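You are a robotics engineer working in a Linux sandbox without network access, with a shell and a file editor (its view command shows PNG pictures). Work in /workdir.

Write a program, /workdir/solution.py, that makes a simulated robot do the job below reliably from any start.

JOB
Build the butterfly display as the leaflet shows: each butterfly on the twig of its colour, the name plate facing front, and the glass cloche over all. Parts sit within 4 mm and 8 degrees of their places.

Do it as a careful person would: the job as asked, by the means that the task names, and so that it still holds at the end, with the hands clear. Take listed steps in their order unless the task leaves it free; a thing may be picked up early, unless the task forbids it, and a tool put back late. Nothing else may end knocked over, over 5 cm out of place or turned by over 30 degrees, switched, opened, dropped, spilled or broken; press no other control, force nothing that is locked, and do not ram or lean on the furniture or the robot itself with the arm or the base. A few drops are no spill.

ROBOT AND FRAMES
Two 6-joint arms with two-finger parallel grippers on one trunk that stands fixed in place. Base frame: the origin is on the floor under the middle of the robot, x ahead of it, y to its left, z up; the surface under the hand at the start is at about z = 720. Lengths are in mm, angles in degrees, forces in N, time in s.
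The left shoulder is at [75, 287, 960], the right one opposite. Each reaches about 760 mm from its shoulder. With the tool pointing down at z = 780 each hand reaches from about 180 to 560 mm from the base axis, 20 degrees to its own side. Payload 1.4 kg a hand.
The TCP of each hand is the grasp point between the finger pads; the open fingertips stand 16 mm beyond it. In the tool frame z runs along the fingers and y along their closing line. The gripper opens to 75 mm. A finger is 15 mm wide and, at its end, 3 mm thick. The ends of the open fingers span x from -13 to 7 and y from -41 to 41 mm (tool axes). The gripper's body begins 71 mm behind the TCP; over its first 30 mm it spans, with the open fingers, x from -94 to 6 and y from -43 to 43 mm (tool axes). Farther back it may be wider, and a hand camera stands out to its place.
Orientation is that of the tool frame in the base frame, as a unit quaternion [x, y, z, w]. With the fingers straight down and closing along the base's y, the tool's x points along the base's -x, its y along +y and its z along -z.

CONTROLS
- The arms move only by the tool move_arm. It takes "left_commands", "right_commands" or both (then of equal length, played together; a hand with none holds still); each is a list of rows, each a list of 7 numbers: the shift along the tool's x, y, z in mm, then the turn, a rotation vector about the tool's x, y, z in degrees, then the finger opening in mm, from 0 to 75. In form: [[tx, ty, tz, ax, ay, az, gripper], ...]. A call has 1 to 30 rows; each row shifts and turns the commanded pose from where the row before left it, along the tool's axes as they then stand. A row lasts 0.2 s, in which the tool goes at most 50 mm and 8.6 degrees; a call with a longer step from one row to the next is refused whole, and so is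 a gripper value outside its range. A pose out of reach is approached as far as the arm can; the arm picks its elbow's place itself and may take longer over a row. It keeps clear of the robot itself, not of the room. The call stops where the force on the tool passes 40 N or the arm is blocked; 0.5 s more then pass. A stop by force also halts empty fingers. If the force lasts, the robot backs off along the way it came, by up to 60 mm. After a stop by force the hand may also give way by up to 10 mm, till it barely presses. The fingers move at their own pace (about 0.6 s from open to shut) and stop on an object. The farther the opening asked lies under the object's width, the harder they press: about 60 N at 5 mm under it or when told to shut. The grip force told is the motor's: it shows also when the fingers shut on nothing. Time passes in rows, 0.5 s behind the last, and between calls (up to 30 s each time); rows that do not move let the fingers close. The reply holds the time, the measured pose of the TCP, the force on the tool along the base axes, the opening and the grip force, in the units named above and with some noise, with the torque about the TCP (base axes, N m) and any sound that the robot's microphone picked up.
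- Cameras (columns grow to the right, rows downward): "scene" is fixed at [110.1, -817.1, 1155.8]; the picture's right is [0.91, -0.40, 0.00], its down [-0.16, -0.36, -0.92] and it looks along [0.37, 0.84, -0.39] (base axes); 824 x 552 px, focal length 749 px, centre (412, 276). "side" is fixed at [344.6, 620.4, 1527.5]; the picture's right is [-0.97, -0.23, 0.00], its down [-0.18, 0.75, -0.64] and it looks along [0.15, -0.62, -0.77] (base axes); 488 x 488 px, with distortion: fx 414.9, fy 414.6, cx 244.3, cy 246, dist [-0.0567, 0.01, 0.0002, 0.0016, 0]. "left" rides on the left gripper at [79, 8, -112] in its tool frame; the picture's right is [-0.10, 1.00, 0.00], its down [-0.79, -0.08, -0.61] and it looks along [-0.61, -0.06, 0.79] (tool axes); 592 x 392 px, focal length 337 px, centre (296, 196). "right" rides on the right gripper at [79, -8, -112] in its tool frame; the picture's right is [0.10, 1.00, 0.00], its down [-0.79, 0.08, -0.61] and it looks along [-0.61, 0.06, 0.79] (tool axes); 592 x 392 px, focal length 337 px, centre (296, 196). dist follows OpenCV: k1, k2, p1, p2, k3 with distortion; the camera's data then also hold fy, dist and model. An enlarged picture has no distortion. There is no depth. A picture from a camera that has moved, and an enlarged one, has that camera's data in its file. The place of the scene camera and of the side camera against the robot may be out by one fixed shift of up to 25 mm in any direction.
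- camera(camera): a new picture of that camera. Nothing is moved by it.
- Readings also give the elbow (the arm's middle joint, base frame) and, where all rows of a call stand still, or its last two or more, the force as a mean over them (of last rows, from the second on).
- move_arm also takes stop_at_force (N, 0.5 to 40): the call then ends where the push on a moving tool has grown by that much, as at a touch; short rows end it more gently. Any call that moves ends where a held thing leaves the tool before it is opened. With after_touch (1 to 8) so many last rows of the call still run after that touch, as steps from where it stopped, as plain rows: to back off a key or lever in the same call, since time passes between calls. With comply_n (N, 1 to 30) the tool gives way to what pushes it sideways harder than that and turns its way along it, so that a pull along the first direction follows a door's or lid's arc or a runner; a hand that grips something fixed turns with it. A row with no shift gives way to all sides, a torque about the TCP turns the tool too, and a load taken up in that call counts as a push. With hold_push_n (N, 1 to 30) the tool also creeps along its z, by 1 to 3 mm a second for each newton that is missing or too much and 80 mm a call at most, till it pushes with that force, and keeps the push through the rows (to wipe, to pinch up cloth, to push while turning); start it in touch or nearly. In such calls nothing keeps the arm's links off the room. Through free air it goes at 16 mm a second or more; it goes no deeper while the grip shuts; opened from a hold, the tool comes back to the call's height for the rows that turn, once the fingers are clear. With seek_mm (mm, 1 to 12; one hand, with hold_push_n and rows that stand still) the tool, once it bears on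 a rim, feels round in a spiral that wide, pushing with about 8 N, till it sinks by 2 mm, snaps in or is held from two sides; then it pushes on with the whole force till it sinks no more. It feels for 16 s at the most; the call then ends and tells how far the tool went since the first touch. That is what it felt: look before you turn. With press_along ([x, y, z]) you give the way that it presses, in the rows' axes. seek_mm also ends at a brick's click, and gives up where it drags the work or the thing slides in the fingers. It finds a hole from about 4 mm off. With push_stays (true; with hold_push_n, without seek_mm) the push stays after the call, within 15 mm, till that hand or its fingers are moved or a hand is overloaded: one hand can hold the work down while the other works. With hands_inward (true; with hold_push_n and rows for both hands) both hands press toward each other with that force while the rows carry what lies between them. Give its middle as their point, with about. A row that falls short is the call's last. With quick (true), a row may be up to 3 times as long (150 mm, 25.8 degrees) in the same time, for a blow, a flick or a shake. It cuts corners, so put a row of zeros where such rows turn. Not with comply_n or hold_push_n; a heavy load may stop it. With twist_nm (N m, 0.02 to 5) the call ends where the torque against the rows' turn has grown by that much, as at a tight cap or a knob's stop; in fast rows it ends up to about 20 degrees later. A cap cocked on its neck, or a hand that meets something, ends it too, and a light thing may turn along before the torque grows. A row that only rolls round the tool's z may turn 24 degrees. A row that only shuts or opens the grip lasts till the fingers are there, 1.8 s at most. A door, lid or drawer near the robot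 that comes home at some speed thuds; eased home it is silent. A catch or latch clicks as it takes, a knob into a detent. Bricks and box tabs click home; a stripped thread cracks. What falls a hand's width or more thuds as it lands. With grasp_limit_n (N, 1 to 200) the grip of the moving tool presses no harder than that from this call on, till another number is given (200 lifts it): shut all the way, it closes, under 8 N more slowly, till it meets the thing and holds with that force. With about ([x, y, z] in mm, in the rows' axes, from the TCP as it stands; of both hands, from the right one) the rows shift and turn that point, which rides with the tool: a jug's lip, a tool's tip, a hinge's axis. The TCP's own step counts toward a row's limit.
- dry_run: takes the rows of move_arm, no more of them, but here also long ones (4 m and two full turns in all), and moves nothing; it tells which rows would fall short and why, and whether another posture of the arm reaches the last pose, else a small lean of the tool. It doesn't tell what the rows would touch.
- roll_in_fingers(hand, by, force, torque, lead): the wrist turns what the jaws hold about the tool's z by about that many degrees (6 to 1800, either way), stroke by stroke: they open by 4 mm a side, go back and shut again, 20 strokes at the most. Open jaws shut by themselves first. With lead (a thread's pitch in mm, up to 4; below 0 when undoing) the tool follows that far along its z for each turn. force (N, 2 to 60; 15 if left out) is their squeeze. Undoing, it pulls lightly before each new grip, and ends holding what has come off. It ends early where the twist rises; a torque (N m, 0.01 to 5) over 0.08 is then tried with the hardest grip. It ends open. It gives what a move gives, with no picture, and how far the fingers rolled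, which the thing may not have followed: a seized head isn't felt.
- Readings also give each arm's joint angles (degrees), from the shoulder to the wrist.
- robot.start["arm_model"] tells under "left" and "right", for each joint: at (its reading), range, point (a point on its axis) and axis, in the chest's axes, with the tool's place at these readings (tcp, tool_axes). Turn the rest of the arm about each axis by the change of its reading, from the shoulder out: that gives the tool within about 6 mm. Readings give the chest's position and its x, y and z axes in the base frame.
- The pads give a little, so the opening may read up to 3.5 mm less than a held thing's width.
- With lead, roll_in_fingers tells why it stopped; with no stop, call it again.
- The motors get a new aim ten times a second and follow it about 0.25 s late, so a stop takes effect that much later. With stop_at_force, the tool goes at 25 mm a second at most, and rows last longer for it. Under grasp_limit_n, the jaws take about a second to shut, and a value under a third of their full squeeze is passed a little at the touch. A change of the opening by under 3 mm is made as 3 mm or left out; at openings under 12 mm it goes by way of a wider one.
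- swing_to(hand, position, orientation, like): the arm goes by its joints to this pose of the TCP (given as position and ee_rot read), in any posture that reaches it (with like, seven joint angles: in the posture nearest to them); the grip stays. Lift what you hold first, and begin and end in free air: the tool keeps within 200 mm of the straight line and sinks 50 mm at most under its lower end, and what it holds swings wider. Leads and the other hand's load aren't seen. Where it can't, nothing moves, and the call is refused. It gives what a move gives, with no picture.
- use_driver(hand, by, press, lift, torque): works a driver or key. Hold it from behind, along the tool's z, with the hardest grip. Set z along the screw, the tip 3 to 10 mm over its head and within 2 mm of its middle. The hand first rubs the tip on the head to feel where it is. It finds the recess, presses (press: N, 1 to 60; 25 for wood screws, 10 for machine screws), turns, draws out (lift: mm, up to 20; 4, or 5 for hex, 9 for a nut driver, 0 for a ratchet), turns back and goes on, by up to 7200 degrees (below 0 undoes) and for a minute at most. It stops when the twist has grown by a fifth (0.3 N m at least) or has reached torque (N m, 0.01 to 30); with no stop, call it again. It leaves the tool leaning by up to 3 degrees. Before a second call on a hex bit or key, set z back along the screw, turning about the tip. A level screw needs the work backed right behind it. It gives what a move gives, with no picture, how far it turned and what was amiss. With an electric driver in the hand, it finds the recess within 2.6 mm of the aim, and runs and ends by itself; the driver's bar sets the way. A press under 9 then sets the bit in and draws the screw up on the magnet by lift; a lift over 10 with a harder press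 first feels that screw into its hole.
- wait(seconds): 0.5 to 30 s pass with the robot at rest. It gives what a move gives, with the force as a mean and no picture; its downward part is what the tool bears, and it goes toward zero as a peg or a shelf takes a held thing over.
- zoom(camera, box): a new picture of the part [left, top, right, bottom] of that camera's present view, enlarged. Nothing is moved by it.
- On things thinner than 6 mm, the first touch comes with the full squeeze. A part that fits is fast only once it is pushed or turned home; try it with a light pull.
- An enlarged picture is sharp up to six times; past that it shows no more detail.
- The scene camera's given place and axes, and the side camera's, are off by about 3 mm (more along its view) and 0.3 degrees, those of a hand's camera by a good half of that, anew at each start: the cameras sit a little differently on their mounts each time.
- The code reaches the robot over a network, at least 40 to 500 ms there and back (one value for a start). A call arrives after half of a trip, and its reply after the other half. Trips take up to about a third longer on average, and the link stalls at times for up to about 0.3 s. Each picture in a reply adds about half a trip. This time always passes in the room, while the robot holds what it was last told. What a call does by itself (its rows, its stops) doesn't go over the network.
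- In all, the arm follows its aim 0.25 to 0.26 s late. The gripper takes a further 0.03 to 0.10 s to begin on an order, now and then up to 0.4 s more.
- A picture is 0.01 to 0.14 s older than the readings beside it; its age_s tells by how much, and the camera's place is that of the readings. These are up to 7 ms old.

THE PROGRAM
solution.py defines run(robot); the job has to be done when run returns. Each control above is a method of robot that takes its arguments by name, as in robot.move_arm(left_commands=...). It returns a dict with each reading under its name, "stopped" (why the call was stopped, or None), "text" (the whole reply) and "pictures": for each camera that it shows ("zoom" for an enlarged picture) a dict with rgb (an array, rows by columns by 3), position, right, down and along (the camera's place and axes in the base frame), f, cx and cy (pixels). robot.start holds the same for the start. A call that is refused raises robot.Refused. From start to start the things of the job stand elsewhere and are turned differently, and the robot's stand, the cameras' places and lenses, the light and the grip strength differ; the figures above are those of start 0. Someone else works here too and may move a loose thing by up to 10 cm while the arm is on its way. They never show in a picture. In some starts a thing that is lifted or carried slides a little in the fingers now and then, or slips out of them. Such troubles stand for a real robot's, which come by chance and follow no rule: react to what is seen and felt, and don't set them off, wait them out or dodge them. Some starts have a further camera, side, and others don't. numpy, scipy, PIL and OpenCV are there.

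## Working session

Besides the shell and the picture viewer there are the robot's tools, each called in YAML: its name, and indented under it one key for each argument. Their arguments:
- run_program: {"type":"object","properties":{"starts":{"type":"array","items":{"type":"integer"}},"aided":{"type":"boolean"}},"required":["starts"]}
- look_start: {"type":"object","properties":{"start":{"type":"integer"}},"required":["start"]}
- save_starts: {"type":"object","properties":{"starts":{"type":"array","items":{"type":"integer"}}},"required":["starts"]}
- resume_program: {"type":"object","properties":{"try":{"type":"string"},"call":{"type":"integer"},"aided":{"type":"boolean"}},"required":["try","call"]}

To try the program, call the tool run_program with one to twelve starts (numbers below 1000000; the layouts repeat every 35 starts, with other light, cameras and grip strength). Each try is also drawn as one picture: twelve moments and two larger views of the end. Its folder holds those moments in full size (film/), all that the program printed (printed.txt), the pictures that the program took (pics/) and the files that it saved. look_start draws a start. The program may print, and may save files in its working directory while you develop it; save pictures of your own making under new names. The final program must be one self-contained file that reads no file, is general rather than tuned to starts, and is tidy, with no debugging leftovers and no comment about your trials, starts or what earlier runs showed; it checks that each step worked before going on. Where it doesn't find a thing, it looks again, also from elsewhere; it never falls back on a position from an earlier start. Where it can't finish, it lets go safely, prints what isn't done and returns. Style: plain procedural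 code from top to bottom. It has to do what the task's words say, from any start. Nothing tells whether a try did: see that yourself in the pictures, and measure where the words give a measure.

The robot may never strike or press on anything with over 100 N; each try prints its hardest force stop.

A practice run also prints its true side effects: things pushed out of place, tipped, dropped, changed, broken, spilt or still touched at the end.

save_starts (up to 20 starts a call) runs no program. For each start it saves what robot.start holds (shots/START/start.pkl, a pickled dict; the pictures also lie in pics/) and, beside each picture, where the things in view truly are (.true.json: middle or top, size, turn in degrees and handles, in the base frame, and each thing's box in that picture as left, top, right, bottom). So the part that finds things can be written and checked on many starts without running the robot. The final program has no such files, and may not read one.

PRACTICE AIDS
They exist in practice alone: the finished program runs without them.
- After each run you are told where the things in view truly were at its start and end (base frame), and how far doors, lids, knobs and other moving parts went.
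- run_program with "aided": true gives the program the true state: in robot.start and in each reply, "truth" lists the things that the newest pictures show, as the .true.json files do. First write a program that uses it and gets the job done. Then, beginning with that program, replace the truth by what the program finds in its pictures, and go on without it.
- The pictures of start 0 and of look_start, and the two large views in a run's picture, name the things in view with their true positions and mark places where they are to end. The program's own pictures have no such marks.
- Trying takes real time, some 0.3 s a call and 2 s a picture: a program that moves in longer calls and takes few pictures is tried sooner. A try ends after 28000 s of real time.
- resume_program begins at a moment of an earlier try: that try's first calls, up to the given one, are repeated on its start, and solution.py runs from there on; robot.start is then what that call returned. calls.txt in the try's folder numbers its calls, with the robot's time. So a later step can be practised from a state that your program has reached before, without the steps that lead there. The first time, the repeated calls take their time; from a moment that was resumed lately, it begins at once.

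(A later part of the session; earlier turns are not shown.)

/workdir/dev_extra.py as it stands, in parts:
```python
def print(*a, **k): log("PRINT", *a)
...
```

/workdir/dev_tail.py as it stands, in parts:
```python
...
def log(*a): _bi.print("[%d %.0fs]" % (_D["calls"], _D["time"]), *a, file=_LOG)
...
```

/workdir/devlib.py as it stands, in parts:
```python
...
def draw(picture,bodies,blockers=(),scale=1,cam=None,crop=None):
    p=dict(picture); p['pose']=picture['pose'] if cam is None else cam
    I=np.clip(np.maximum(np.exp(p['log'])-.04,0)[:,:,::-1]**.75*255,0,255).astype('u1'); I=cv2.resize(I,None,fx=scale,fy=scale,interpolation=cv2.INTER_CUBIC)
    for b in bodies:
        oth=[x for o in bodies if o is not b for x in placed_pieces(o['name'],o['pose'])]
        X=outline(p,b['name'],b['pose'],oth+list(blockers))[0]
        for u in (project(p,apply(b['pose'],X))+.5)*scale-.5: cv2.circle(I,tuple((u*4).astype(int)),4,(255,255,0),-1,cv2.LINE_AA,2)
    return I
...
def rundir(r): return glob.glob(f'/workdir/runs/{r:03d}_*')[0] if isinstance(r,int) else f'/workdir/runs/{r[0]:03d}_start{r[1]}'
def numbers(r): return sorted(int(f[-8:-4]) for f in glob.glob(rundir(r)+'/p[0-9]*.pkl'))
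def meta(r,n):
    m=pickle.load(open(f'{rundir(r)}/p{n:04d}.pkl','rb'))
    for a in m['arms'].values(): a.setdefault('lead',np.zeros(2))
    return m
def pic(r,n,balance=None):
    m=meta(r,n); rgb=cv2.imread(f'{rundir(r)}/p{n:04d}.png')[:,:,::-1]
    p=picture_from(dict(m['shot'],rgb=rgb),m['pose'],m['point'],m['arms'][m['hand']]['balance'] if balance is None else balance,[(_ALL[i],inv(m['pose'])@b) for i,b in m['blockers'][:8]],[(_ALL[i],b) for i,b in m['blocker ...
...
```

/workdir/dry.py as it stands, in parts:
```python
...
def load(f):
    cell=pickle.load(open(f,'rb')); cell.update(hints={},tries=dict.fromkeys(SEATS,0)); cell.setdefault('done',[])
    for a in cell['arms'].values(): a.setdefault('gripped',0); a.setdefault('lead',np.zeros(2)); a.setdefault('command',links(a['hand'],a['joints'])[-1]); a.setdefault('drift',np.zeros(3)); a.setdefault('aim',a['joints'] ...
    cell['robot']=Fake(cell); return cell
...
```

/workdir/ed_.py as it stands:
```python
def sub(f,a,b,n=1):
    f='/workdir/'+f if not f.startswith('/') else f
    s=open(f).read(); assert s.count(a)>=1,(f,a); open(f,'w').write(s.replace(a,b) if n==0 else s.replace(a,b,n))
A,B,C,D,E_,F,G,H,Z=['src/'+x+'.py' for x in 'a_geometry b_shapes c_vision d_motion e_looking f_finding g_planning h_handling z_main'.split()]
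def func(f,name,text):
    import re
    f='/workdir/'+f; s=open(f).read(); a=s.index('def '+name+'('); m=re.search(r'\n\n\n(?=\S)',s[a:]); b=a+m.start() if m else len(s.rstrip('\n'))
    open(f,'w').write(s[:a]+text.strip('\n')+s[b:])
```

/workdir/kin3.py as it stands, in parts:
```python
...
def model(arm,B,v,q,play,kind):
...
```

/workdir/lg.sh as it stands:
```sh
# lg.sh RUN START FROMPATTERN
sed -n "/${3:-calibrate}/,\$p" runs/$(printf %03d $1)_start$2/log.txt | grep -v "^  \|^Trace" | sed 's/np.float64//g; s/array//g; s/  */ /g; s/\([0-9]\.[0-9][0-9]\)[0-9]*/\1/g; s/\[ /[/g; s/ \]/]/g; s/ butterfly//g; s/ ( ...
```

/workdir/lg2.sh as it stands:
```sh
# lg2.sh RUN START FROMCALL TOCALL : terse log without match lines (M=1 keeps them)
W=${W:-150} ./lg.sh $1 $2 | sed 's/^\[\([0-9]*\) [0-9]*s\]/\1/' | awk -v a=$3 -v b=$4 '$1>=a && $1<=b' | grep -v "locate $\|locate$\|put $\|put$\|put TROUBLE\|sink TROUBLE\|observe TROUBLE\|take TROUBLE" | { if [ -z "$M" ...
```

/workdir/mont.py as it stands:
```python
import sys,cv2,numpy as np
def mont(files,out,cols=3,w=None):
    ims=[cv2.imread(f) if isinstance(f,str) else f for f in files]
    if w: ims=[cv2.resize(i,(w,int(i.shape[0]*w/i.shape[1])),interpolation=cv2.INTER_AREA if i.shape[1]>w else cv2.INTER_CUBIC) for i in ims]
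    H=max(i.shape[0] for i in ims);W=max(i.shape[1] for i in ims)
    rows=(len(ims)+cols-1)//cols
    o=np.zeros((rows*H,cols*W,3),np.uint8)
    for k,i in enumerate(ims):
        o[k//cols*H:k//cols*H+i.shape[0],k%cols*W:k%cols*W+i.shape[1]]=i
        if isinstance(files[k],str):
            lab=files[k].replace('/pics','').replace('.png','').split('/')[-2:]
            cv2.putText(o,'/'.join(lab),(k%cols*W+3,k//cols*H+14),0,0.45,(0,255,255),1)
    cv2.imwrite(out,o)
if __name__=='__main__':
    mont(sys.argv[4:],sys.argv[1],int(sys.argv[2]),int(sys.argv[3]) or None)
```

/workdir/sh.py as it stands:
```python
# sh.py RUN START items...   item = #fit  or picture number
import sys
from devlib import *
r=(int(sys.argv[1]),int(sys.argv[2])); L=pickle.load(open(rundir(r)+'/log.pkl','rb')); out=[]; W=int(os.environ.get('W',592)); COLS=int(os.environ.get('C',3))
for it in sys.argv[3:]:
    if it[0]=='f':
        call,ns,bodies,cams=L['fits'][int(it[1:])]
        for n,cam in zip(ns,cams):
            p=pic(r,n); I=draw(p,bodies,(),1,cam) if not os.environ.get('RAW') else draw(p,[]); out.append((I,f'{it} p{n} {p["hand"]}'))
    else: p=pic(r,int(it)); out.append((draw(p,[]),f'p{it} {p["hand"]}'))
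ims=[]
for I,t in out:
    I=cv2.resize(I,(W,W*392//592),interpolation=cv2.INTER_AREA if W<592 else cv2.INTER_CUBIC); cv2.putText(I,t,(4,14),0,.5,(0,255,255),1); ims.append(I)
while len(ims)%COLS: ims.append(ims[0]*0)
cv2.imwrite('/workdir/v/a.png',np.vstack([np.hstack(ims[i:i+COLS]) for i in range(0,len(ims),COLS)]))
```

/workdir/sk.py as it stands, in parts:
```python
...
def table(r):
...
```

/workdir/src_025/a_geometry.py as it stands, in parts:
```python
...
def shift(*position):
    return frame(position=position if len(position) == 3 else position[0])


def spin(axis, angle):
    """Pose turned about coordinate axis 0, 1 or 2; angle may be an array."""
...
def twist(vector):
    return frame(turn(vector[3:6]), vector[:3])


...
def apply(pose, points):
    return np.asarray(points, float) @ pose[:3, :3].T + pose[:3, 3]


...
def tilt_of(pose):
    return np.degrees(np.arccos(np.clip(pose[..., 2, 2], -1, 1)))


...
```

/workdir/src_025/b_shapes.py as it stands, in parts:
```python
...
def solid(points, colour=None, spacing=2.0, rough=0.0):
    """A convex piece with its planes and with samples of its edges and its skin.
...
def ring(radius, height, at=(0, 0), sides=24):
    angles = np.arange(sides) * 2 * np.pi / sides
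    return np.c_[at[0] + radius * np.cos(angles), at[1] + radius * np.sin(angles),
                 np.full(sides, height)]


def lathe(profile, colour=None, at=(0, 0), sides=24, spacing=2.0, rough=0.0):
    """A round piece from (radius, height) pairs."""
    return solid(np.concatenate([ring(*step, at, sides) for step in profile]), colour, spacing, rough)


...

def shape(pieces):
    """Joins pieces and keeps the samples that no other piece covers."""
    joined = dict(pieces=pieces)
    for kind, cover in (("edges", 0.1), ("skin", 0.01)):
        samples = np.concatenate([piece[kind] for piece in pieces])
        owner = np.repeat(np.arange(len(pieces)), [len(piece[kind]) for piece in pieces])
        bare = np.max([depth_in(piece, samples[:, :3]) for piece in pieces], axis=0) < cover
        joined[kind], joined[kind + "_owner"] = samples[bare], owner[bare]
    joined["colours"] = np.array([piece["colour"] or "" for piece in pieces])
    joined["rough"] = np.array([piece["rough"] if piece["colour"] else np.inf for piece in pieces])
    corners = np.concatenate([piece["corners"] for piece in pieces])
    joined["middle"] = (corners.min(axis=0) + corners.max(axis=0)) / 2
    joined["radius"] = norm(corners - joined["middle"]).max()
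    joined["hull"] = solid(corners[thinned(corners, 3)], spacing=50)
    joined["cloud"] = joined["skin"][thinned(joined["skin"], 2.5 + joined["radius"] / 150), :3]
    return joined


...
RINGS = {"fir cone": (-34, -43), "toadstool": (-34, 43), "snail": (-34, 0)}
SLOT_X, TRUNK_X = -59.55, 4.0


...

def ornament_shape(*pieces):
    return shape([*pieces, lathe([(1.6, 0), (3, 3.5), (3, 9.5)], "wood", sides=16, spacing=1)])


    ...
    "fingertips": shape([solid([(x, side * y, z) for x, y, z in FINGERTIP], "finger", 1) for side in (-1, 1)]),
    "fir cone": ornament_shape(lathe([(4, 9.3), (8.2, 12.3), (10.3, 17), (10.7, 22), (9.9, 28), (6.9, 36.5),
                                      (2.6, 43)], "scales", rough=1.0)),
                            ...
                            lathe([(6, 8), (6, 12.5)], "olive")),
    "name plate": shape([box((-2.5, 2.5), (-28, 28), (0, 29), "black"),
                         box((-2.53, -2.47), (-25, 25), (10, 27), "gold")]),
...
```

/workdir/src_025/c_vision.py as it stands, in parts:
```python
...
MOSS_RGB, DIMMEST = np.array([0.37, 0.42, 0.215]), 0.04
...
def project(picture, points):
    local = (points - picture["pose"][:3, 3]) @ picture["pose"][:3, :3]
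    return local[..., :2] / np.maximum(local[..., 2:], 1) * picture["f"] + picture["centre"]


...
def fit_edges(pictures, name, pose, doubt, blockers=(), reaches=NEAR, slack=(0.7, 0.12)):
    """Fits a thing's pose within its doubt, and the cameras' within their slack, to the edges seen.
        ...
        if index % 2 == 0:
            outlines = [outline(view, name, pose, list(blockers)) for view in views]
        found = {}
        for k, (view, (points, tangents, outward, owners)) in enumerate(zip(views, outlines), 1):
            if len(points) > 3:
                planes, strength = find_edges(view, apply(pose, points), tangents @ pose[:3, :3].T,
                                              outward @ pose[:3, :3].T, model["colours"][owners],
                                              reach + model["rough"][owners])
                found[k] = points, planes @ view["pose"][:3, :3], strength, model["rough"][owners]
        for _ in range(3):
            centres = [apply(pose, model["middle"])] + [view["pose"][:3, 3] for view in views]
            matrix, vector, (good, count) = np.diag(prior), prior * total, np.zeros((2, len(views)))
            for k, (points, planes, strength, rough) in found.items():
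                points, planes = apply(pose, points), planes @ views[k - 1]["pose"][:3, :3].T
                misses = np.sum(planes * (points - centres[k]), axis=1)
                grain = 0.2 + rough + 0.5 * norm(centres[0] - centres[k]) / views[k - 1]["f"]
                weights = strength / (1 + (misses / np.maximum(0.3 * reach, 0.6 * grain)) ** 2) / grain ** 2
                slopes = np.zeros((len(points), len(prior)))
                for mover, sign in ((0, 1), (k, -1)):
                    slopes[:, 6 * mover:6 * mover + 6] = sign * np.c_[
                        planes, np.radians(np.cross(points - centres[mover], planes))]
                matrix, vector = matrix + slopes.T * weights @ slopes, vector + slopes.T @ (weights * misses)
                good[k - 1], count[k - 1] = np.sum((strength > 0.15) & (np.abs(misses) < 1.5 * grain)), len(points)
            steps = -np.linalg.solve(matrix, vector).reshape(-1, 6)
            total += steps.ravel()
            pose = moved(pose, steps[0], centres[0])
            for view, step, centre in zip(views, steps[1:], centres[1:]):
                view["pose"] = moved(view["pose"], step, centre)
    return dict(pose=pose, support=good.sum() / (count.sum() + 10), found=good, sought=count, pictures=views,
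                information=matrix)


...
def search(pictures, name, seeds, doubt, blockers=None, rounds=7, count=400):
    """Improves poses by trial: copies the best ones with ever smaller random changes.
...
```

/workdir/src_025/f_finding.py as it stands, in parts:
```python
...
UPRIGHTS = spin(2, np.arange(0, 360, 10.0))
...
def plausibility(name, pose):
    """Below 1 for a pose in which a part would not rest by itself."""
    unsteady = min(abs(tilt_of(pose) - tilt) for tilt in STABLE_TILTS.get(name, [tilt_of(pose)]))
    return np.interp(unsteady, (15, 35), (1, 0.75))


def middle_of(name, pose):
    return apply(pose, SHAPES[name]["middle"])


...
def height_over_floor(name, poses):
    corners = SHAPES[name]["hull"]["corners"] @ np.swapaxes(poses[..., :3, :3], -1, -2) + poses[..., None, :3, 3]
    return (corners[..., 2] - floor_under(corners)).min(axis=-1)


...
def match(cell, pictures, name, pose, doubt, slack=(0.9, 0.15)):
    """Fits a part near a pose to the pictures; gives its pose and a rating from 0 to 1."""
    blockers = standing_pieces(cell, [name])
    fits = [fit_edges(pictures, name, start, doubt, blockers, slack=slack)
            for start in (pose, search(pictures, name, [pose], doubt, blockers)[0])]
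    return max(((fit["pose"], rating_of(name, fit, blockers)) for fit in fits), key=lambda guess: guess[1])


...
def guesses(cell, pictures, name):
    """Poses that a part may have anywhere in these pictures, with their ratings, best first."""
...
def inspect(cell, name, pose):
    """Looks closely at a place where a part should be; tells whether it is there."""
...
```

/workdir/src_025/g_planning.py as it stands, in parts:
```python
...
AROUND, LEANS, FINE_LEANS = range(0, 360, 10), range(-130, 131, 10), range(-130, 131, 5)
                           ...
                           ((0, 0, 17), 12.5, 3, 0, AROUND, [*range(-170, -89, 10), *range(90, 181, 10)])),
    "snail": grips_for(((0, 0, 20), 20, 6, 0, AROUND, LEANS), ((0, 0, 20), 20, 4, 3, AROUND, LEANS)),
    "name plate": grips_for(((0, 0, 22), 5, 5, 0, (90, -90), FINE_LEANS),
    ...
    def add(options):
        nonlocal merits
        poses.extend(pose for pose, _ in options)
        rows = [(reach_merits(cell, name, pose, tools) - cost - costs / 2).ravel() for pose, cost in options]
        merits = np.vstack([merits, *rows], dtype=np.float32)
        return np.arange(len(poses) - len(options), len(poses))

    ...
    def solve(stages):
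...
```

```bash
cd /workdir && export OMP_NUM_THREADS=1; cat > e.py <<'EOF'
from ed_ import *
sub(C,'''matrix, vector, (good, count) = np.diag(prior), prior * total, np.zeros((2, len(views)))
            for k, (points, planes, strength, rough) in found.items():''','''matrix, vector, (good, count) = np.diag(prior), prior * total, np.zeros((2, len(views), len(model["rough"])))
            for k, (points, planes, strength, owners) in found.items():''')
sub(C,'''strength, model["rough"][owners]
        for _ in range(3):''','''strength, owners
        for _ in range(3):''')
sub(C,'''grain = 0.2 + rough + 0.5''','''grain = 0.2 + model["rough"][owners] + 0.5''')
sub(C,'''                good[k - 1], count[k - 1] = np.sum((strength > 0.15) & (np.abs(misses) < 1.5 * grain)), len(points)
''','''                np.add.at(good[k - 1], owners, (strength > 0.15) & (np.abs(misses) < 1.5 * grain))
                np.add.at(count[k - 1], owners, 1)
''')
sub(C,'''    return dict(pose=pose, support=good.sum() / (count.sum() + 10), found=good, sought=count, pictures=views,
                information=matrix)''','''    return dict(pose=pose, pictures=views, information=matrix, support=good.sum() / (count.sum() + 10),
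                found=good.sum(axis=1), sought=count.sum(axis=1),
                piece_shares=(good.sum(axis=0) + 3) / (count.sum(axis=0) + 10))''')
EOF
python3 e.py; cat > orn.py <<'EOF'
# replays first inspect of each ornament; lists best right / best wrong hypothesis
exec(open('/workdir/devlib.py').read())
import re,layouts
_ro=rating_of; ALL=[]
def rating_of(name,fit,blockers):
    r=_ro(name,fit,blockers); ALL.append((fit,r)); return r
for a in sys.argv[1:]:
    r=tuple(map(int,a.split('/'))); L=open(rundir(r)+'/log.txt').read().split('\n'); T=layouts.table(r[1]%35)[1]
    for name in RINGS:
      if os.environ.get('N','') not in name: continue
      taken=False
      for i,l in enumerate(L):
        if l.endswith('===== '+name) and not taken:
            nxt=[x for x in L[i+1:i+60]]; k=next((j for j,x in enumerate(nxt) if '=====' in x),59); taken=any(' take width' in x or 'did not shut' in x for x in nxt[:k])
            m=re.search(r'match #\d+ \[(.*?)\]',L[i+1])
            if not m: continue
            ns=list(map(int,m[1].split(','))); M=meta(r,ns[-1]); cp=pickle.load(open(rundir(r)+'/cp%04d.pkl'%int(l[1:].split()[0]),'rb'))
            cell=dict(M,done=cp['done'],hints={}); P=[pic(r,n) for n in ns]; look_at=lambda *a,**k:P; ALL.clear()
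            p,y,t=T[name+' shell'*(name=='snail')]; ok=inspect(cell,name,cp['poses'][name]); q=cell['poses'].get(name,np.eye(4))
            if len(ALL)<3: guesses(cell,P,name)
            good=lambda f:abs(tilt_of(f['pose'])-t)<22
            def d(g):
                if not g: return '-'
                f,x=max(g,key=lambda z:z[1]*plausibility(name,z[0]['pose'])); return 'r%.2f s%.2f peg%.2f t%.0f h%.0f'%(x*plausibility(name,f['pose']),f['support'],f['piece_shares'][-1],tilt_of(f['pose']),height_over_floor(name,f['pose']))
            print(a,ns[-1],name[:4],'T',t,'->',ok,'%.0f'%tilt_of(q),(middle_of(name,q)-p).round(),'| right',d([z for z in ALL if good(z[0])]),'| wrong',d([z for z in ALL if not good(z[0])]),flush=True)
EOF
(N=snail python3 orn.py 25/4 25/11 25/14 25/21 25/22 25/24 > v/o1.txt 2>&1 & N=snail python3 orn.py 21/0 21/13 21/18 21/3 21/7 20/2 20/15 17/9 > v/o2.txt 2>&1; wait; cat v/o1.txt v/o2.txt); (N=fir python3 orn.py 25/4 25/11 25/14 25/21 25/22 25/24 > v/o1.txt 2>&1 & N=fir python3 orn.py 21/0 21/13 21/18 21/3 21/7 20/2 20/15 17/9 > v/o2.txt 2>&1; wait; cat v/o1.txt v/o2.txt)
```

```text
25/4 120 snai T 90 -> True 105 [-0. -0. -3.] | right r0.76 s0.77 peg0.81 t104 h1 | wrong r0.68 s0.76 peg0.81 t115 h1
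25/11 122 snai T 0 -> True 0 [1. 4. 3.] | right r0.88 s0.83 peg0.30 t14 h9 | wrong r0.66 s0.74 peg0.65 t61 h3
25/14 129 snai T 0 -> True 0 [ 3. -1.  1.] | right r0.83 s0.81 peg0.26 t9 h1 | wrong r0.63 s0.53 peg0.14 t110 h2
25/21 136 snai T 90 -> True 87 [-2.  1.  2.] | right r0.86 s0.80 peg0.81 t96 h3 | wrong r0.83 s0.79 peg0.30 t9 h-4
25/22 124 snai T 90 -> True 0 [ 2. -0. -0.] | right r0.67 s0.75 peg0.92 t90 h2 | wrong r0.76 s0.69 peg0.30 t4 h-5
25/22 137 snai T 90 -> True 0 [ 2.  0. -1.] | right r0.72 s0.67 peg0.82 t105 h0 | wrong r0.71 s0.72 peg0.33 t13 h-6
25/22 149 snai T 90 -> True 0 [ 2. -0.  0.] | right r0.76 s0.73 peg0.82 t105 h-2 | wrong r0.78 s0.71 peg0.30 t14 h-4
25/24 106 snai T 0 -> True 0 [0. 1. 1.] | right r0.88 s0.88 peg0.67 t6 h-3 | wrong r0.72 s0.83 peg0.30 t25 h2
21/0 126 snai T 0 -> True 0 [-2.  0.  1.] | right r0.81 s0.85 peg0.84 t6 h1 | wrong r0.73 s0.79 peg0.65 t65 h1
21/13 128 snai T 0 -> True 0 [-2. -4. -1.] | right r0.85 s0.88 peg0.70 t6 h-0 | wrong -
21/18 133 snai T 0 -> True 0 [-4. -1.  1.] | right r0.83 s0.80 peg0.47 t12 h8 | wrong r0.69 s0.74 peg0.27 t22 h4
21/3 133 snai T 0 -> True 85 [  2. -17. -10.] | right r0.74 s0.67 peg0.30 t13 h0 | wrong r0.74 s0.65 peg0.43 t85 h-9
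21/3 168 snai T 0 -> True 103 [114. -10.  -4.] | right - | wrong r0.69 s0.58 peg0.41 t103 h1
21/3 174 snai T 0 -> True 81 [113.  -9.  -7.] | right - | wrong r0.64 s0.50 peg0.25 t81 h-0
21/3 272 snai T 0 -> True 81 [112.  -9.  -6.] | right - | wrong r0.67 s0.54 peg0.25 t81 h-2
20/2 123 snai T 0 -> True 0 [ 1. -1.  1.] | right r0.88 s0.87 peg0.86 t3 h0 | wrong -
20/15 194 snai T 0 -> True 0 [0. 3. 1.] | right r0.83 s0.79 peg0.84 t3 h2 | wrong r0.61 s0.61 peg0.25 t29 h6
17/9 143 snai T 0 -> True 0 [2. 4. 8.] | right r0.81 s0.76 peg0.30 t9 h8 | wrong r0.60 s0.69 peg0.30 t31 h3
25/4 81 fir  T 0 -> True 0 [-0.  0. -1.] | right r0.92 s0.91 peg0.88 t1 h0 | wrong r0.67 s0.69 peg0.63 t64 h1
25/11 81 fir  T 0 -> True 0 [ 2.  3. -3.] | right r0.95 s0.96 peg0.87 t0 h-2 | wrong r0.69 s0.80 peg0.68 t60 h1
25/14 86 fir  T 0 -> True 0 [1. 1. 0.] | right r0.94 s0.92 peg0.77 t0 h2 | wrong -
25/21 81 fir  T 0 -> True 0 [-2.  2. -0.] | right r0.90 s0.86 peg0.82 t1 h1 | wrong r0.71 s0.58 peg0.61 t82 h5
25/22 81 fir  T 0 -> True 0 [-1. -1. -2.] | right r0.89 s0.85 peg0.55 t1 h-1 | wrong r0.82 s0.77 peg0.64 t73 h-1
25/24 81 fir  T 90 -> True 89 [ 1.  2. -1.] | right r0.89 s0.92 peg0.93 t89 h-4 | wrong -
25/24 87 fir  T 90 -> True 89 [ 0.  2. -1.] | right r0.88 s0.90 peg0.93 t89 h-4 | wrong -
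25/24 93 fir  T 90 -> True 89 [ 1.  2. -2.] | right r0.89 s0.90 peg0.93 t88 h-5 | wrong -
25/24 99 fir  T 90 -> True 89 [ 2.  3. -2.] | right r0.89 s0.91 peg0.93 t89 h-3 | wrong -
25/24 237 fir  T 90 -> True 89 [ 0.  1. -2.] | right r0.88 s0.90 peg0.93 t89 h-3 | wrong -
21/0 81 fir  T 0 -> True 0 [-3. -0.  0.] | right r0.95 s0.95 peg0.77 t0 h1 | wrong r0.63 s0.66 peg0.61 t62 h3
21/13 86 fir  T 0 -> True 0 [-3. -1. -2.] | right r0.92 s0.91 peg0.77 t1 h-1 | wrong r0.77 s0.69 peg0.60 t84 h5
21/18 81 fir  T 0 -> True 0 [-2. -1. -1.] | right r0.90 s0.89 peg0.75 t1 h-1 | wrong r0.72 s0.78 peg0.78 t63 h1
21/3 81 fir  T 0 -> True 0 [-1.  1.  1.] | right r0.91 s0.90 peg0.64 t2 h1 | wrong -
20/2 83 fir  T 0 -> True 0 [ 2.  1. -0.] | right r0.93 s0.91 peg0.74 t1 h0 | wrong r0.52 s0.39 peg0.30 t97 h13
20/15 83 fir  T 90 -> True 91 [ 0.  0. -1.] | right r0.95 s0.96 peg0.93 t91 h-0 | wrong r0.73 s0.77 peg0.82 t67 h-2
17/9 84 fir  T 0 -> True 0 [3. 4. 5.] | right r0.92 s0.92 peg0.70 t1 h5 | wrong r0.67 s0.58 peg0.40 t90 h15
```

```bash
cd /workdir && export OMP_NUM_THREADS=1; W=150 M=1 ./lg2.sh 21 3 126 180 | cut -c1-150; W=440 C=4 python3 sh.py 21 3 129 131 133 $(python3 -c "
exec(open('/workdir/devlib.py').read()); print(*[n for n in numbers((21,3)) if 133<n<150][:5])")
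```

```text
127 registered #14 [126, 127] base s0.95 tilt 0.0 yaw 0.0 [-0.7 -0.7 0.] [1.3 0.5 0.6]
127 match #15 [126, 127] fir cone [-33. -43.5 -9.1 -0.5 -1.9 -1.] d[1. -0.5 -0.4 -0.5 -1.9 -1.] r0.83 s0.79
127 is_seated fir cone True [1. -0.5 -0.4 -0.5 -1.9 -1.]
127 ===== snail
133 match #16 [129, 131, 133] snail [-12.9 469. -43.7 17.6 -5.3 -102.7] d[-0.1 -0.9 -1.4 -3.8 -1.1 3.6] r0.68 s0.60
133 guesses snail [0.78 0.73 0.67 0.63 0.6] (([-17., 467., -26.]), 'tilt 13')
133 is_seated snail False [16.8 466.7 -32.8 0. 0. -174.9]
133 plan snail merit 0 left [-1 1 18] y-50 p-30
136 match #17 [136] snail [-17.2 469. -41.8 -0.5 0.7 -174.1] d[0.1 2.3 -0.3 0.4 0.3 0.8] r0.82 s0.76
138 match #18 [138] snail [-17.4 468.6 -41.5 -0.4 0.8 -174.1] d[-0.2 -0.4 0.3 0.1 -0.1 -0.] r0.80 s0.78
138 is_seated snail False [16.6 468.6 -32.8 -0.4 0.8 -174.1]
144 ! left stopped in row 3 (left hand): the held thing left the tool; the commanded pose is now the measured one []
144 PRINT snail: it is not in the fingers
144 ===== snail
150 guesses snail [0. 0. 0.] (([82., 159., -30.]), 'tilt 63')
156 guesses snail [0.69 0.68 0.67 0. 0.] (([88., 457., -32.]), 'tilt 74')
162 match #19 [158, 160, 162] snail [82. 443.2 -38.9 -37.4 63.4 48.3] d[1. -0.6 -3.1 2.4 -1.9 -2.8] r0.64 s0.60
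162 guesses snail [0.64 0.61 0.57 0.56 0.52] (([93., 456., -36.]), 'tilt 79')
162 is_seated snail False [119.9 442.7 -30.6 -49.5 64.5 38.7]
162 plan TROUBLE no grip reaches both the part and its seat
162 PRINT snail: no grip reaches both the part and its seat
162 ===== snail
168 match #20 [164, 166, 168] snail [86.1 442.9 -39.4 -49.2 61.4 40.] d[0.2 0.2 -0.1 2. -1.9 1.6] r0.65 s0.57
168 guesses snail [0.67 0.67 0.66 0.66 0.63] (([94., 452., -39.]), 'tilt 75')
168 is_seated snail False [118.7 439.8 -34.7 -36.4 67.7 41.1]
168 plan TROUBLE no grip reaches both the part and its seat
168 PRINT snail: no grip reaches both the part and its seat
168 ===== snail
174 match #21 [170, 172, 174] snail [83.5 442.3 -39.2 -38.2 72.5 38.] d[-1.2 2.5 4.2 -4.5 2.6 -1.8] r0.55 s0.50
174 guesses snail [0.61 0.6 0.59 0.58 0.47] (([97., 456., -37.]), 'tilt 69')
174 is_seated snail False [136.9 442.8 -33.5 -62.1 57.1 110.1]
174 plan TROUBLE no grip reaches both the part and its seat
174 PRINT snail: no grip reaches both the part and its seat
174 ===== toadstool
180 match #22 [176, 178, 180] toadstool [-140.4 328.4 -37.6 0. 0.6 -58.5] d[-0.7 -0.9 0.2 0.9 -1.2 -3.3] r0.78 s0.77
180 is_seated toadstool False [-106.2 285.3 -28.9 0. 0. -58.5]
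180 plan toadstool merit 1 left [1 0 30] y-180 p-10
```

View /workdir/v/a.png

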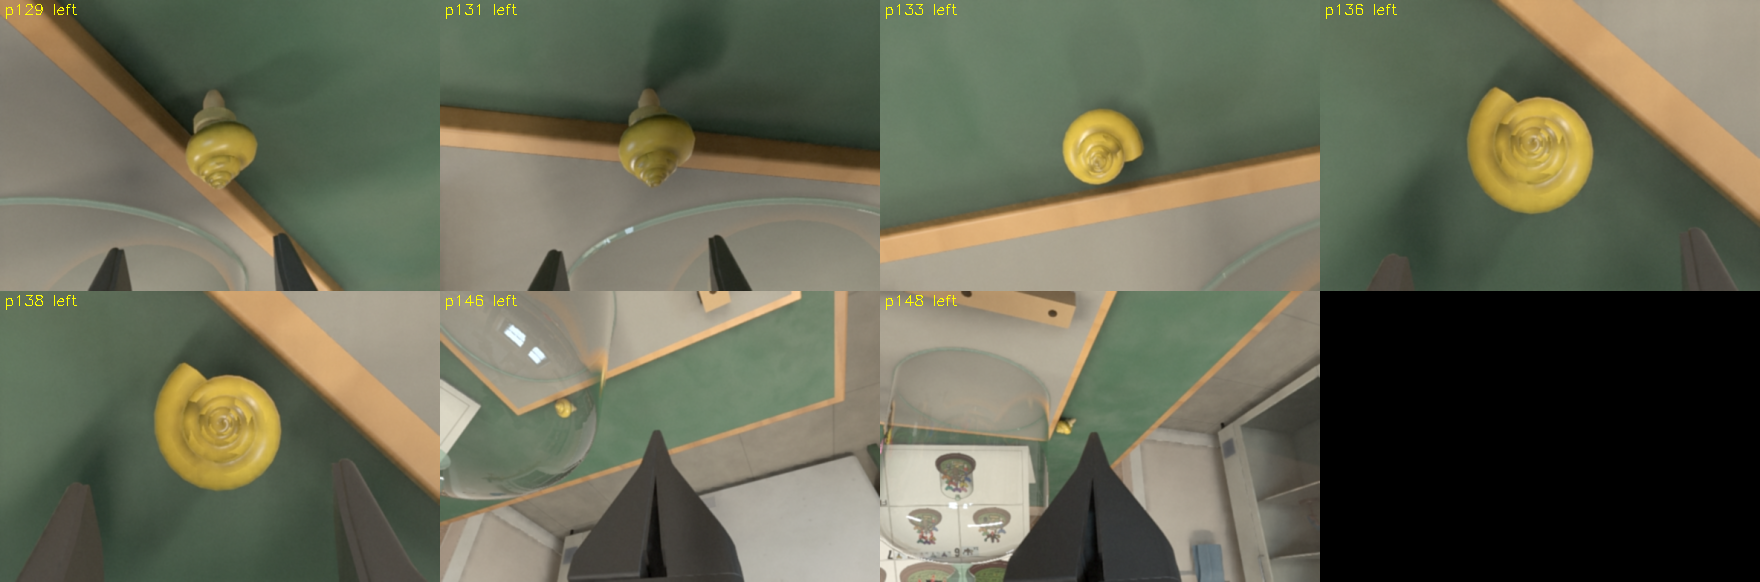

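```bash
cd /workdir && export OMP_NUM_THREADS=1; cat > snail.py <<'EOF'
exec(open('/workdir/devlib.py').read())
import re,layouts
from scipy.optimize import least_squares as LS
data=[]
for r in ((25,11),(25,14),(25,24),(21,0),(21,13),(21,18),(21,3),(20,2),(20,15)):
    L=open(rundir(r)+'/log.txt').read().split('\n'); i=next(k for k,l in enumerate(L) if l.endswith('===== snail')); p,y,t=layouts.table(r[1])[1]['snail shell']
    for l in L[i:i+7]:
        m=re.search(r'match #\d+ \[(.*?)\] snail \[(.*?)\]',l)
        if m:
            for n in map(int,m[1].split(',')):
                P=pic(r,n); v=np.array(m[2].split(),float); mid=middle_of('snail',twist(v)); u=project(P,mid); h=int(19*P['scale']); k=4/P['scale']
                hsv=cv2.cvtColor(np.exp(P['log'])-DIMMEST,cv2.COLOR_RGB2HSV); mask=((hsv[...,0]>37)&(hsv[...,0]<62)&(hsv[...,1]>.55)).astype('u1')
                _,lab=cv2.connectedComponents(mask); w=lab[max(int(u[1])-8,0):int(u[1])+8,int(u[0])-8:int(u[0])+8]; 
                if not w.any(): continue
                mask=(lab==np.bincount(w[w>0]).argmax()).astype('u1')
                cs,_=cv2.findContours(mask,cv2.RETR_EXTERNAL,cv2.CHAIN_APPROX_NONE); cv2.drawContours(mask,cs,-1,1,-1)
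                A=np.array([[k,0,80-k*u[0]],[0,k,80-k*u[1]]]); data.append(dict(P=P,A=A,mask=cv2.warpAffine(cv2.GaussianBlur(mask.astype('f4'),(0,0),.7),A,(160,160)),img=cv2.warpAffine(draw(P,[]),A,(160,160)),pose=shift(mid-(0,0,15.5))@spin(2,y),off=np.zeros(2)))
def rings(q):
    R,r,rz,H,top,k,ph=q[:7]; out=[]
    for a in np.arange(0,1500,15.):
        s=np.exp(-k*a/360); c=np.arange(16)*np.pi/8
        out.append(apply(spin(2,ph+SG*a),np.c_[s*(R+r*np.cos(c)),0*c,top+s*(rz*np.sin(c)-H)]))
    return np.array(out)
def render(d,X,off):
    I=np.zeros((320,320),'u1'); U=(project(d['P'],apply(d['pose'],X))@d['A'][:,:2].T+d['A'][:,2]+off)*2+.5
    for a,b in zip(U,U[1:]): cv2.fillConvexPoly(I,cv2.convexHull((np.r_[a,b]*16).astype('i4')),255,cv2.LINE_8,4)
    return cv2.resize(I,(160,160),interpolation=cv2.INTER_AREA)/255
cen=lambda m:np.array([(m.sum(0)*np.arange(160)).sum(),(m.sum(1)*np.arange(160)).sum()])/m.sum()
def res(q,keep=False):
    X=rings(q); o=[]
    for d in data:
        m=render(d,X,0); s=cen(d['mask'])-cen(m); m=cv2.warpAffine(m,np.array([[1,0,s[0]],[0,1,s[1]]]),(160,160)); d['m']=m
        o.append(cv2.GaussianBlur(m-d['mask'],(0,0),2)[::3,::3].ravel())
    return np.concatenate(o)
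best=[]
for SG in (1,-1):
    for ph in range(0,360,45): best.append((np.sum(res([6,5.5,5.5,15,31,.5,ph])**2),SG,ph))
best.sort(); print(len(data),best[:4]); _,SG,ph=best[0]; q=np.array([6,5.5,5.5,15,31,.5,ph]); free=[0,1,2,3,5,6]; st=np.array([.2,.2,.2,.4,0,.02,5])
for it in range(6):
    r0=res(q); J=np.array([(res(q+np.eye(7)[i]*st)-res(q-np.eye(7)[i]*st))/2 for i in free]); q[free]-=np.linalg.solve(J@J.T+1e-3*np.eye(6),J@r0)*st[free]; print(np.sum(r0**2),q)
    if it==2:
        e=(r0.reshape(len(data),-1)**2).sum(1); data=[d for d,x in zip(data,e) if x<2.5*np.median(e)]
res(q); ims=[]
for d in data[:36]:
    I=d['img'].copy(); cs,_=cv2.findContours((d['m']>.5).astype('u1'),cv2.RETR_EXTERNAL,cv2.CHAIN_APPROX_NONE); cv2.drawContours(I,cs,-1,(255,255,0),1); ims.append(I)
while len(ims)%9: ims.append(I*0)
cv2.imwrite('v/a.png',np.vstack([np.hstack(ims[i:i+9]) for i in range(0,len(ims),9)]))
EOF
time python3 snail.py
```

```text
44 [(np.float64(2338.7233956850264), 1, 270), (np.float64(3331.9902001931196), 1, 315), (np.float64(4027.5807026879174), 1, 225), (np.float64(4048.167201701792), -1, 0)]
2338.7233956850264 [  5.5    6.64   6.22  15.32  31.     0.49 270.18]
1268.9913434845248 [  4.73   7.52   6.81  15.35  31.     0.47 270.23]
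1123.6204865332343 [  3.81   8.44   7.23  15.38  31.     0.47 270.16]
243.78373953782827 [  3.22   9.3    7.17  15.54  31.     0.5  269.93]
217.67231349732623 [  3.33   9.23   7.05  15.59  31.     0.51 269.85]
215.9306965887597 [  3.36   9.2    7.03  15.59  31.     0.51 269.86]
real	0m6.939s
user	0m6.831s
sys	0m0.096s
```

View /workdir/v/a.png

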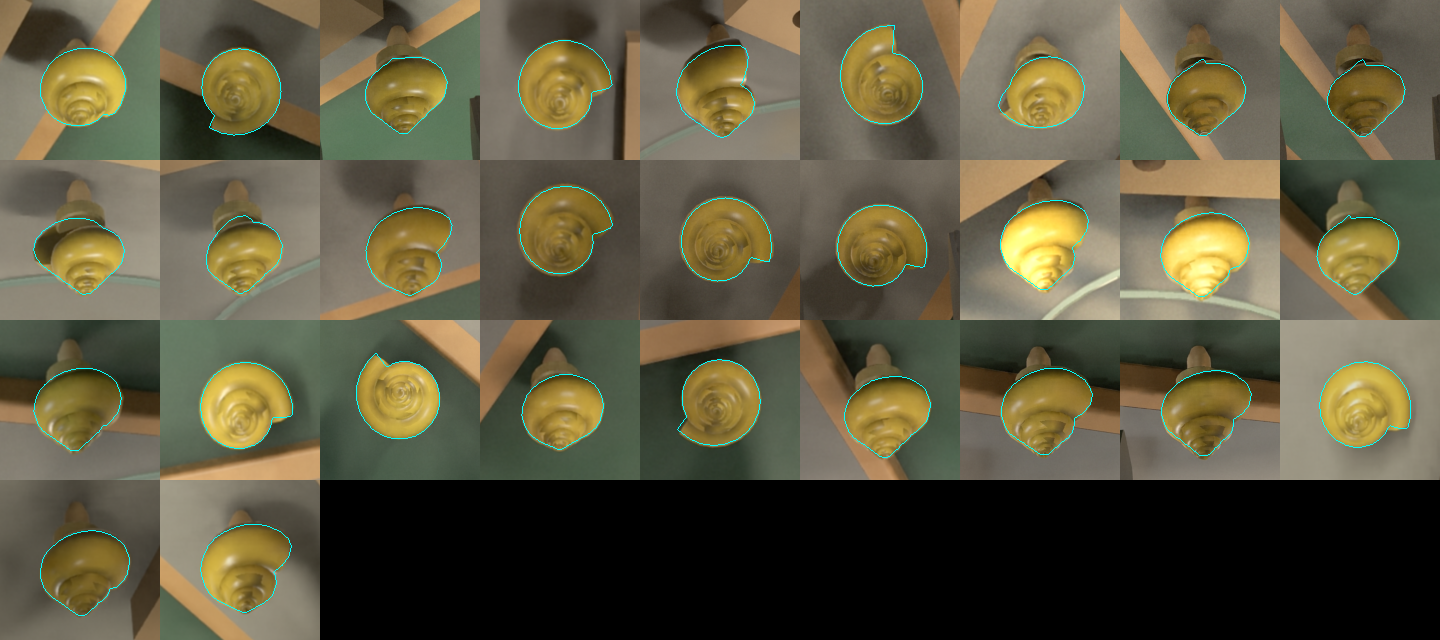

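```bash
cd /workdir && export OMP_NUM_THREADS=1; cat > e.py <<'EOF'
from ed_ import *
sub(B,'''def shape(pieces):
    """Joins pieces and keeps the samples that no other piece covers."""''','''def shape(pieces, *bounds):
    """Joins pieces and keeps the samples that no other piece covers; bounds widen what it rests on."""''')
sub(B,'''corners = np.concatenate([piece["corners"] for piece in pieces])
    joined["middle"]''','''corners = np.concatenate([piece["corners"] for piece in pieces] + list(bounds))
    joined["middle"]''')
func(B,'ornament_shape','''
def ornament_shape(pieces, *bounds):
    return shape([*pieces, lathe([(1.6, 0), (3, 3.5), (3, 9.5)], "wood", sides=16, spacing=1)], *bounds)


def whorl(first, last):
    """The snail's spiral tube between two angles from its mouth."""
    mouth = apply(shift(3.36, 0, -15.6) @ spin(0, 90), ring(1, 0, sides=16) * (9.25, 7.1, 1))
    return solid(np.concatenate([apply(shift(0, 0, SNAIL_TOP) @ spin(2, angle), mouth * np.exp(-angle / 706))
                                 for angle in range(first, last + 1, 20 + first // 40)]), "shell", rough=0.3)
''')
sub(B,'SLOT_X, TRUNK_X = -59.55, 4.0','SLOT_X, TRUNK_X = -59.55, 4.0\nSNAIL_TOP = float(__import__("os").environ.get("TOP", 31))')
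s=open(B).read(); a=s.index('    "fir cone": ornament_shape'); b=s.index('    "name plate": shape(')
open(B,'w').write(s[:a]+'''    "fir cone": ornament_shape([lathe([(4, 9.3), (8.2, 12.3), (10.3, 17), (10.7, 22), (9.9, 28), (6.9, 36.5),
                                       (2.6, 43)], "scales", rough=1.0)]),
    "toadstool": ornament_shape([lathe([(12.5, 30), (12.3, 33), (9.8, 37), (5, 40), (1, 41)], "red"),
                                 lathe([(6.8, 8), (5.4, 30.5)], "stem")]),
    "snail": ornament_shape([whorl(120, 400), whorl(0, 160), whorl(360, 770), whorl(720, 1500),
                             lathe([(6, 8), (6, 12)], "olive")], ring(11, 12), ring(11, 31)),
'''+s[b:])
sub(F,'''    fits = [fit_edges(pictures, name, start, doubt, blockers, slack=slack)
            for start in (pose, search(pictures, name, [pose], doubt, blockers)[0])]
''','''    starts = [pose, search(pictures, name, [pose], doubt, blockers)[0]]
    if name == "snail" and len(pictures) > 1:
        starts += [*pose @ UPRIGHTS[6::6], *starts[1] @ UPRIGHTS[3::6]]
    fits = [fit_edges(pictures, name, start, doubt, blockers, slack=slack) for start in starts]
''')
sub(G,'((0, 0, 20), 20, 6, 0, AROUND, LEANS), ((0, 0, 20), 20, 4, 3, AROUND, LEANS)','((0, 0, 20), 22, 6, 0, AROUND, LEANS), ((0, 0, 20), 22, 4, 3, AROUND, LEANS)')
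EOF
python3 e.py; sed -i "s/print(a,ns\[-1\],name\[:4\],'T',t,/print(a,ns[-1],name[:4],'dy%.0f'%wrap(heading(q[:,0])+90-y),'T',t,/" orn.py; for top in 31 32.5; do (TOP=$top N=snail python3 orn.py 25/4 25/11 25/14 25/21 25/22 25/24 21/0 21/13 21/18 21/3 20/2 > v/o$top.txt 2>&1 &) ; done; sleep 100; cat v/o31.txt v/o32.5.txt
```

```text
25/4 120 snai dy-0 T 90 -> True 91 [-2.  2.  3.] | right r0.71 s0.80 peg0.89 t91 h2 | wrong r0.53 s0.56 peg0.30 t25 h3
25/11 122 snai dy2 T 0 -> True 0 [2. 5. 4.] | right r0.85 s0.89 peg0.44 t1 h12 | wrong -
25/14 129 snai dy0 T 0 -> True 0 [ 1. -0.  2.] | right r0.85 s0.89 peg0.49 t2 h2 | wrong -
25/21 136 snai dy6 T 90 -> True 87 [-3.  1.  3.] | right r0.85 s0.91 peg0.92 t87 h3 | wrong -
25/22 124 snai dy-5 T 90 -> True 91 [-0.  2.  4.] | right r0.80 s0.85 peg0.92 t91 h3 | wrong -
25/22 137 snai dy80 T 90 -> True 94 [3. 7. 9.] | right r0.69 s0.59 peg0.27 t94 h9 | wrong r0.59 s0.58 peg0.24 t5 h-4
25/22 149 snai dy85 T 90 -> True 97 [ 3.  8. 10.] | right r0.66 s0.57 peg0.30 t97 h9 | wrong r0.62 s0.56 peg0.30 t16 h-3
25/24 106 snai dy2 T 0 -> True 0 [-1.  0.  2.] | right r0.86 s0.93 peg0.79 t2 h2 | wrong -
21/0 126 snai dy0 T 0 -> True 0 [-2. -1.  1.] | right r0.83 s0.90 peg0.77 t2 h1 | wrong -
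21/13 128 snai dy4 T 0 -> True 0 [-3. -4.  0.] | right r0.77 s0.78 peg0.76 t6 h0 | wrong -
21/18 133 snai dy1 T 0 -> True 0 [-3. -0.  2.] | right r0.81 s0.92 peg0.74 t0 h2 | wrong -
21/3 133 snai dy2 T 0 -> True 0 [0. 1. 1.] | right r0.74 s0.78 peg0.13 t2 h0 | wrong r0.48 s0.43 peg0.14 t25 h3
21/3 168 snai dy-64 T 0 -> True 68 [106.  -3.  -6.] | right - | wrong r0.68 s0.61 peg0.38 t81 h-3
21/3 174 snai dy17 T 0 -> True 70 [111.  -3.  -8.] | right - | wrong r0.72 s0.69 peg0.47 t70 h-3
21/3 272 snai dy15 T 0 -> True 69 [106.  -4.  -4.] | right - | wrong r0.72 s0.73 peg0.50 t69 h-0
20/2 123 snai dy9 T 0 -> True 0 [ 2. -1.  1.] | right r0.86 s0.94 peg0.85 t3 h1 | wrong -
25/4 120 snai dy-0 T 90 -> True 90 [-0.  1.  1.] | right r0.68 s0.79 peg0.89 t90 h0 | wrong r0.58 s0.54 peg0.30 t15 h-1
25/11 122 snai dy1 T 0 -> True 0 [1. 6. 3.] | right r0.75 s0.74 peg0.25 t12 h11 | wrong -
25/14 129 snai dy-1 T 0 -> True 0 [ 1. -0.  1.] | right r0.81 s0.83 peg0.59 t1 h0 | wrong -
25/21 136 snai dy-1 T 90 -> True 90 [-2.  1.  2.] | right r0.82 s0.84 peg0.92 t90 h1 | wrong -
25/22 124 snai dy-4 T 90 -> True 90 [-1. -0.  0.] | right r0.76 s0.79 peg0.92 t90 h-1 | wrong -
25/22 137 snai dy87 T 90 -> True 101 [ 3.  9. 11.] | right r0.67 s0.59 peg0.32 t101 h9 | wrong r0.58 s0.52 peg0.30 t17 h-4
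25/22 149 snai dy80 T 90 -> True 98 [1. 6. 7.] | right r0.67 s0.59 peg0.30 t98 h5 | wrong r0.61 s0.56 peg0.30 t13 h-1
25/24 106 snai dy4 T 0 -> True 0 [-1.  1. -0.] | right r0.85 s0.91 peg0.83 t1 h-0 | wrong -
21/0 126 snai dy-0 T 0 -> True 0 [-1. -1. -0.] | right r0.80 s0.85 peg0.87 t1 h-1 | wrong -
21/13 128 snai dy-17 T 0 -> True 0 [-3. -4. -0.] | right r0.82 s0.83 peg0.81 t2 h-1 | wrong -
21/18 133 snai dy2 T 0 -> True 0 [-3.  0.  1.] | right r0.76 s0.88 peg0.85 t1 h0 | wrong -
21/3 133 snai dy2 T 0 -> True 0 [1. 1. 0.] | right r0.70 s0.65 peg0.06 t11 h-1 | wrong r0.58 s0.42 peg0.14 t102 h2
21/3 168 snai dy26 T 0 -> True 72 [108.  -2.  -6.] | right - | wrong r0.73 s0.67 peg0.70 t72 h-2
21/3 174 snai dy15 T 0 -> True 72 [108.  -3.  -6.] | right - | wrong r0.76 s0.73 peg0.78 t72 h-2
21/3 272 snai dy-59 T 0 -> True 74 [106.  -3.  -5.] | right - | wrong r0.67 s0.59 peg0.72 t74 h-1
20/2 123 snai dy-15 T 0 -> True 0 [ 3. -1.  1.] | right r0.84 s0.88 peg0.85 t2 h-0 | wrong -
```

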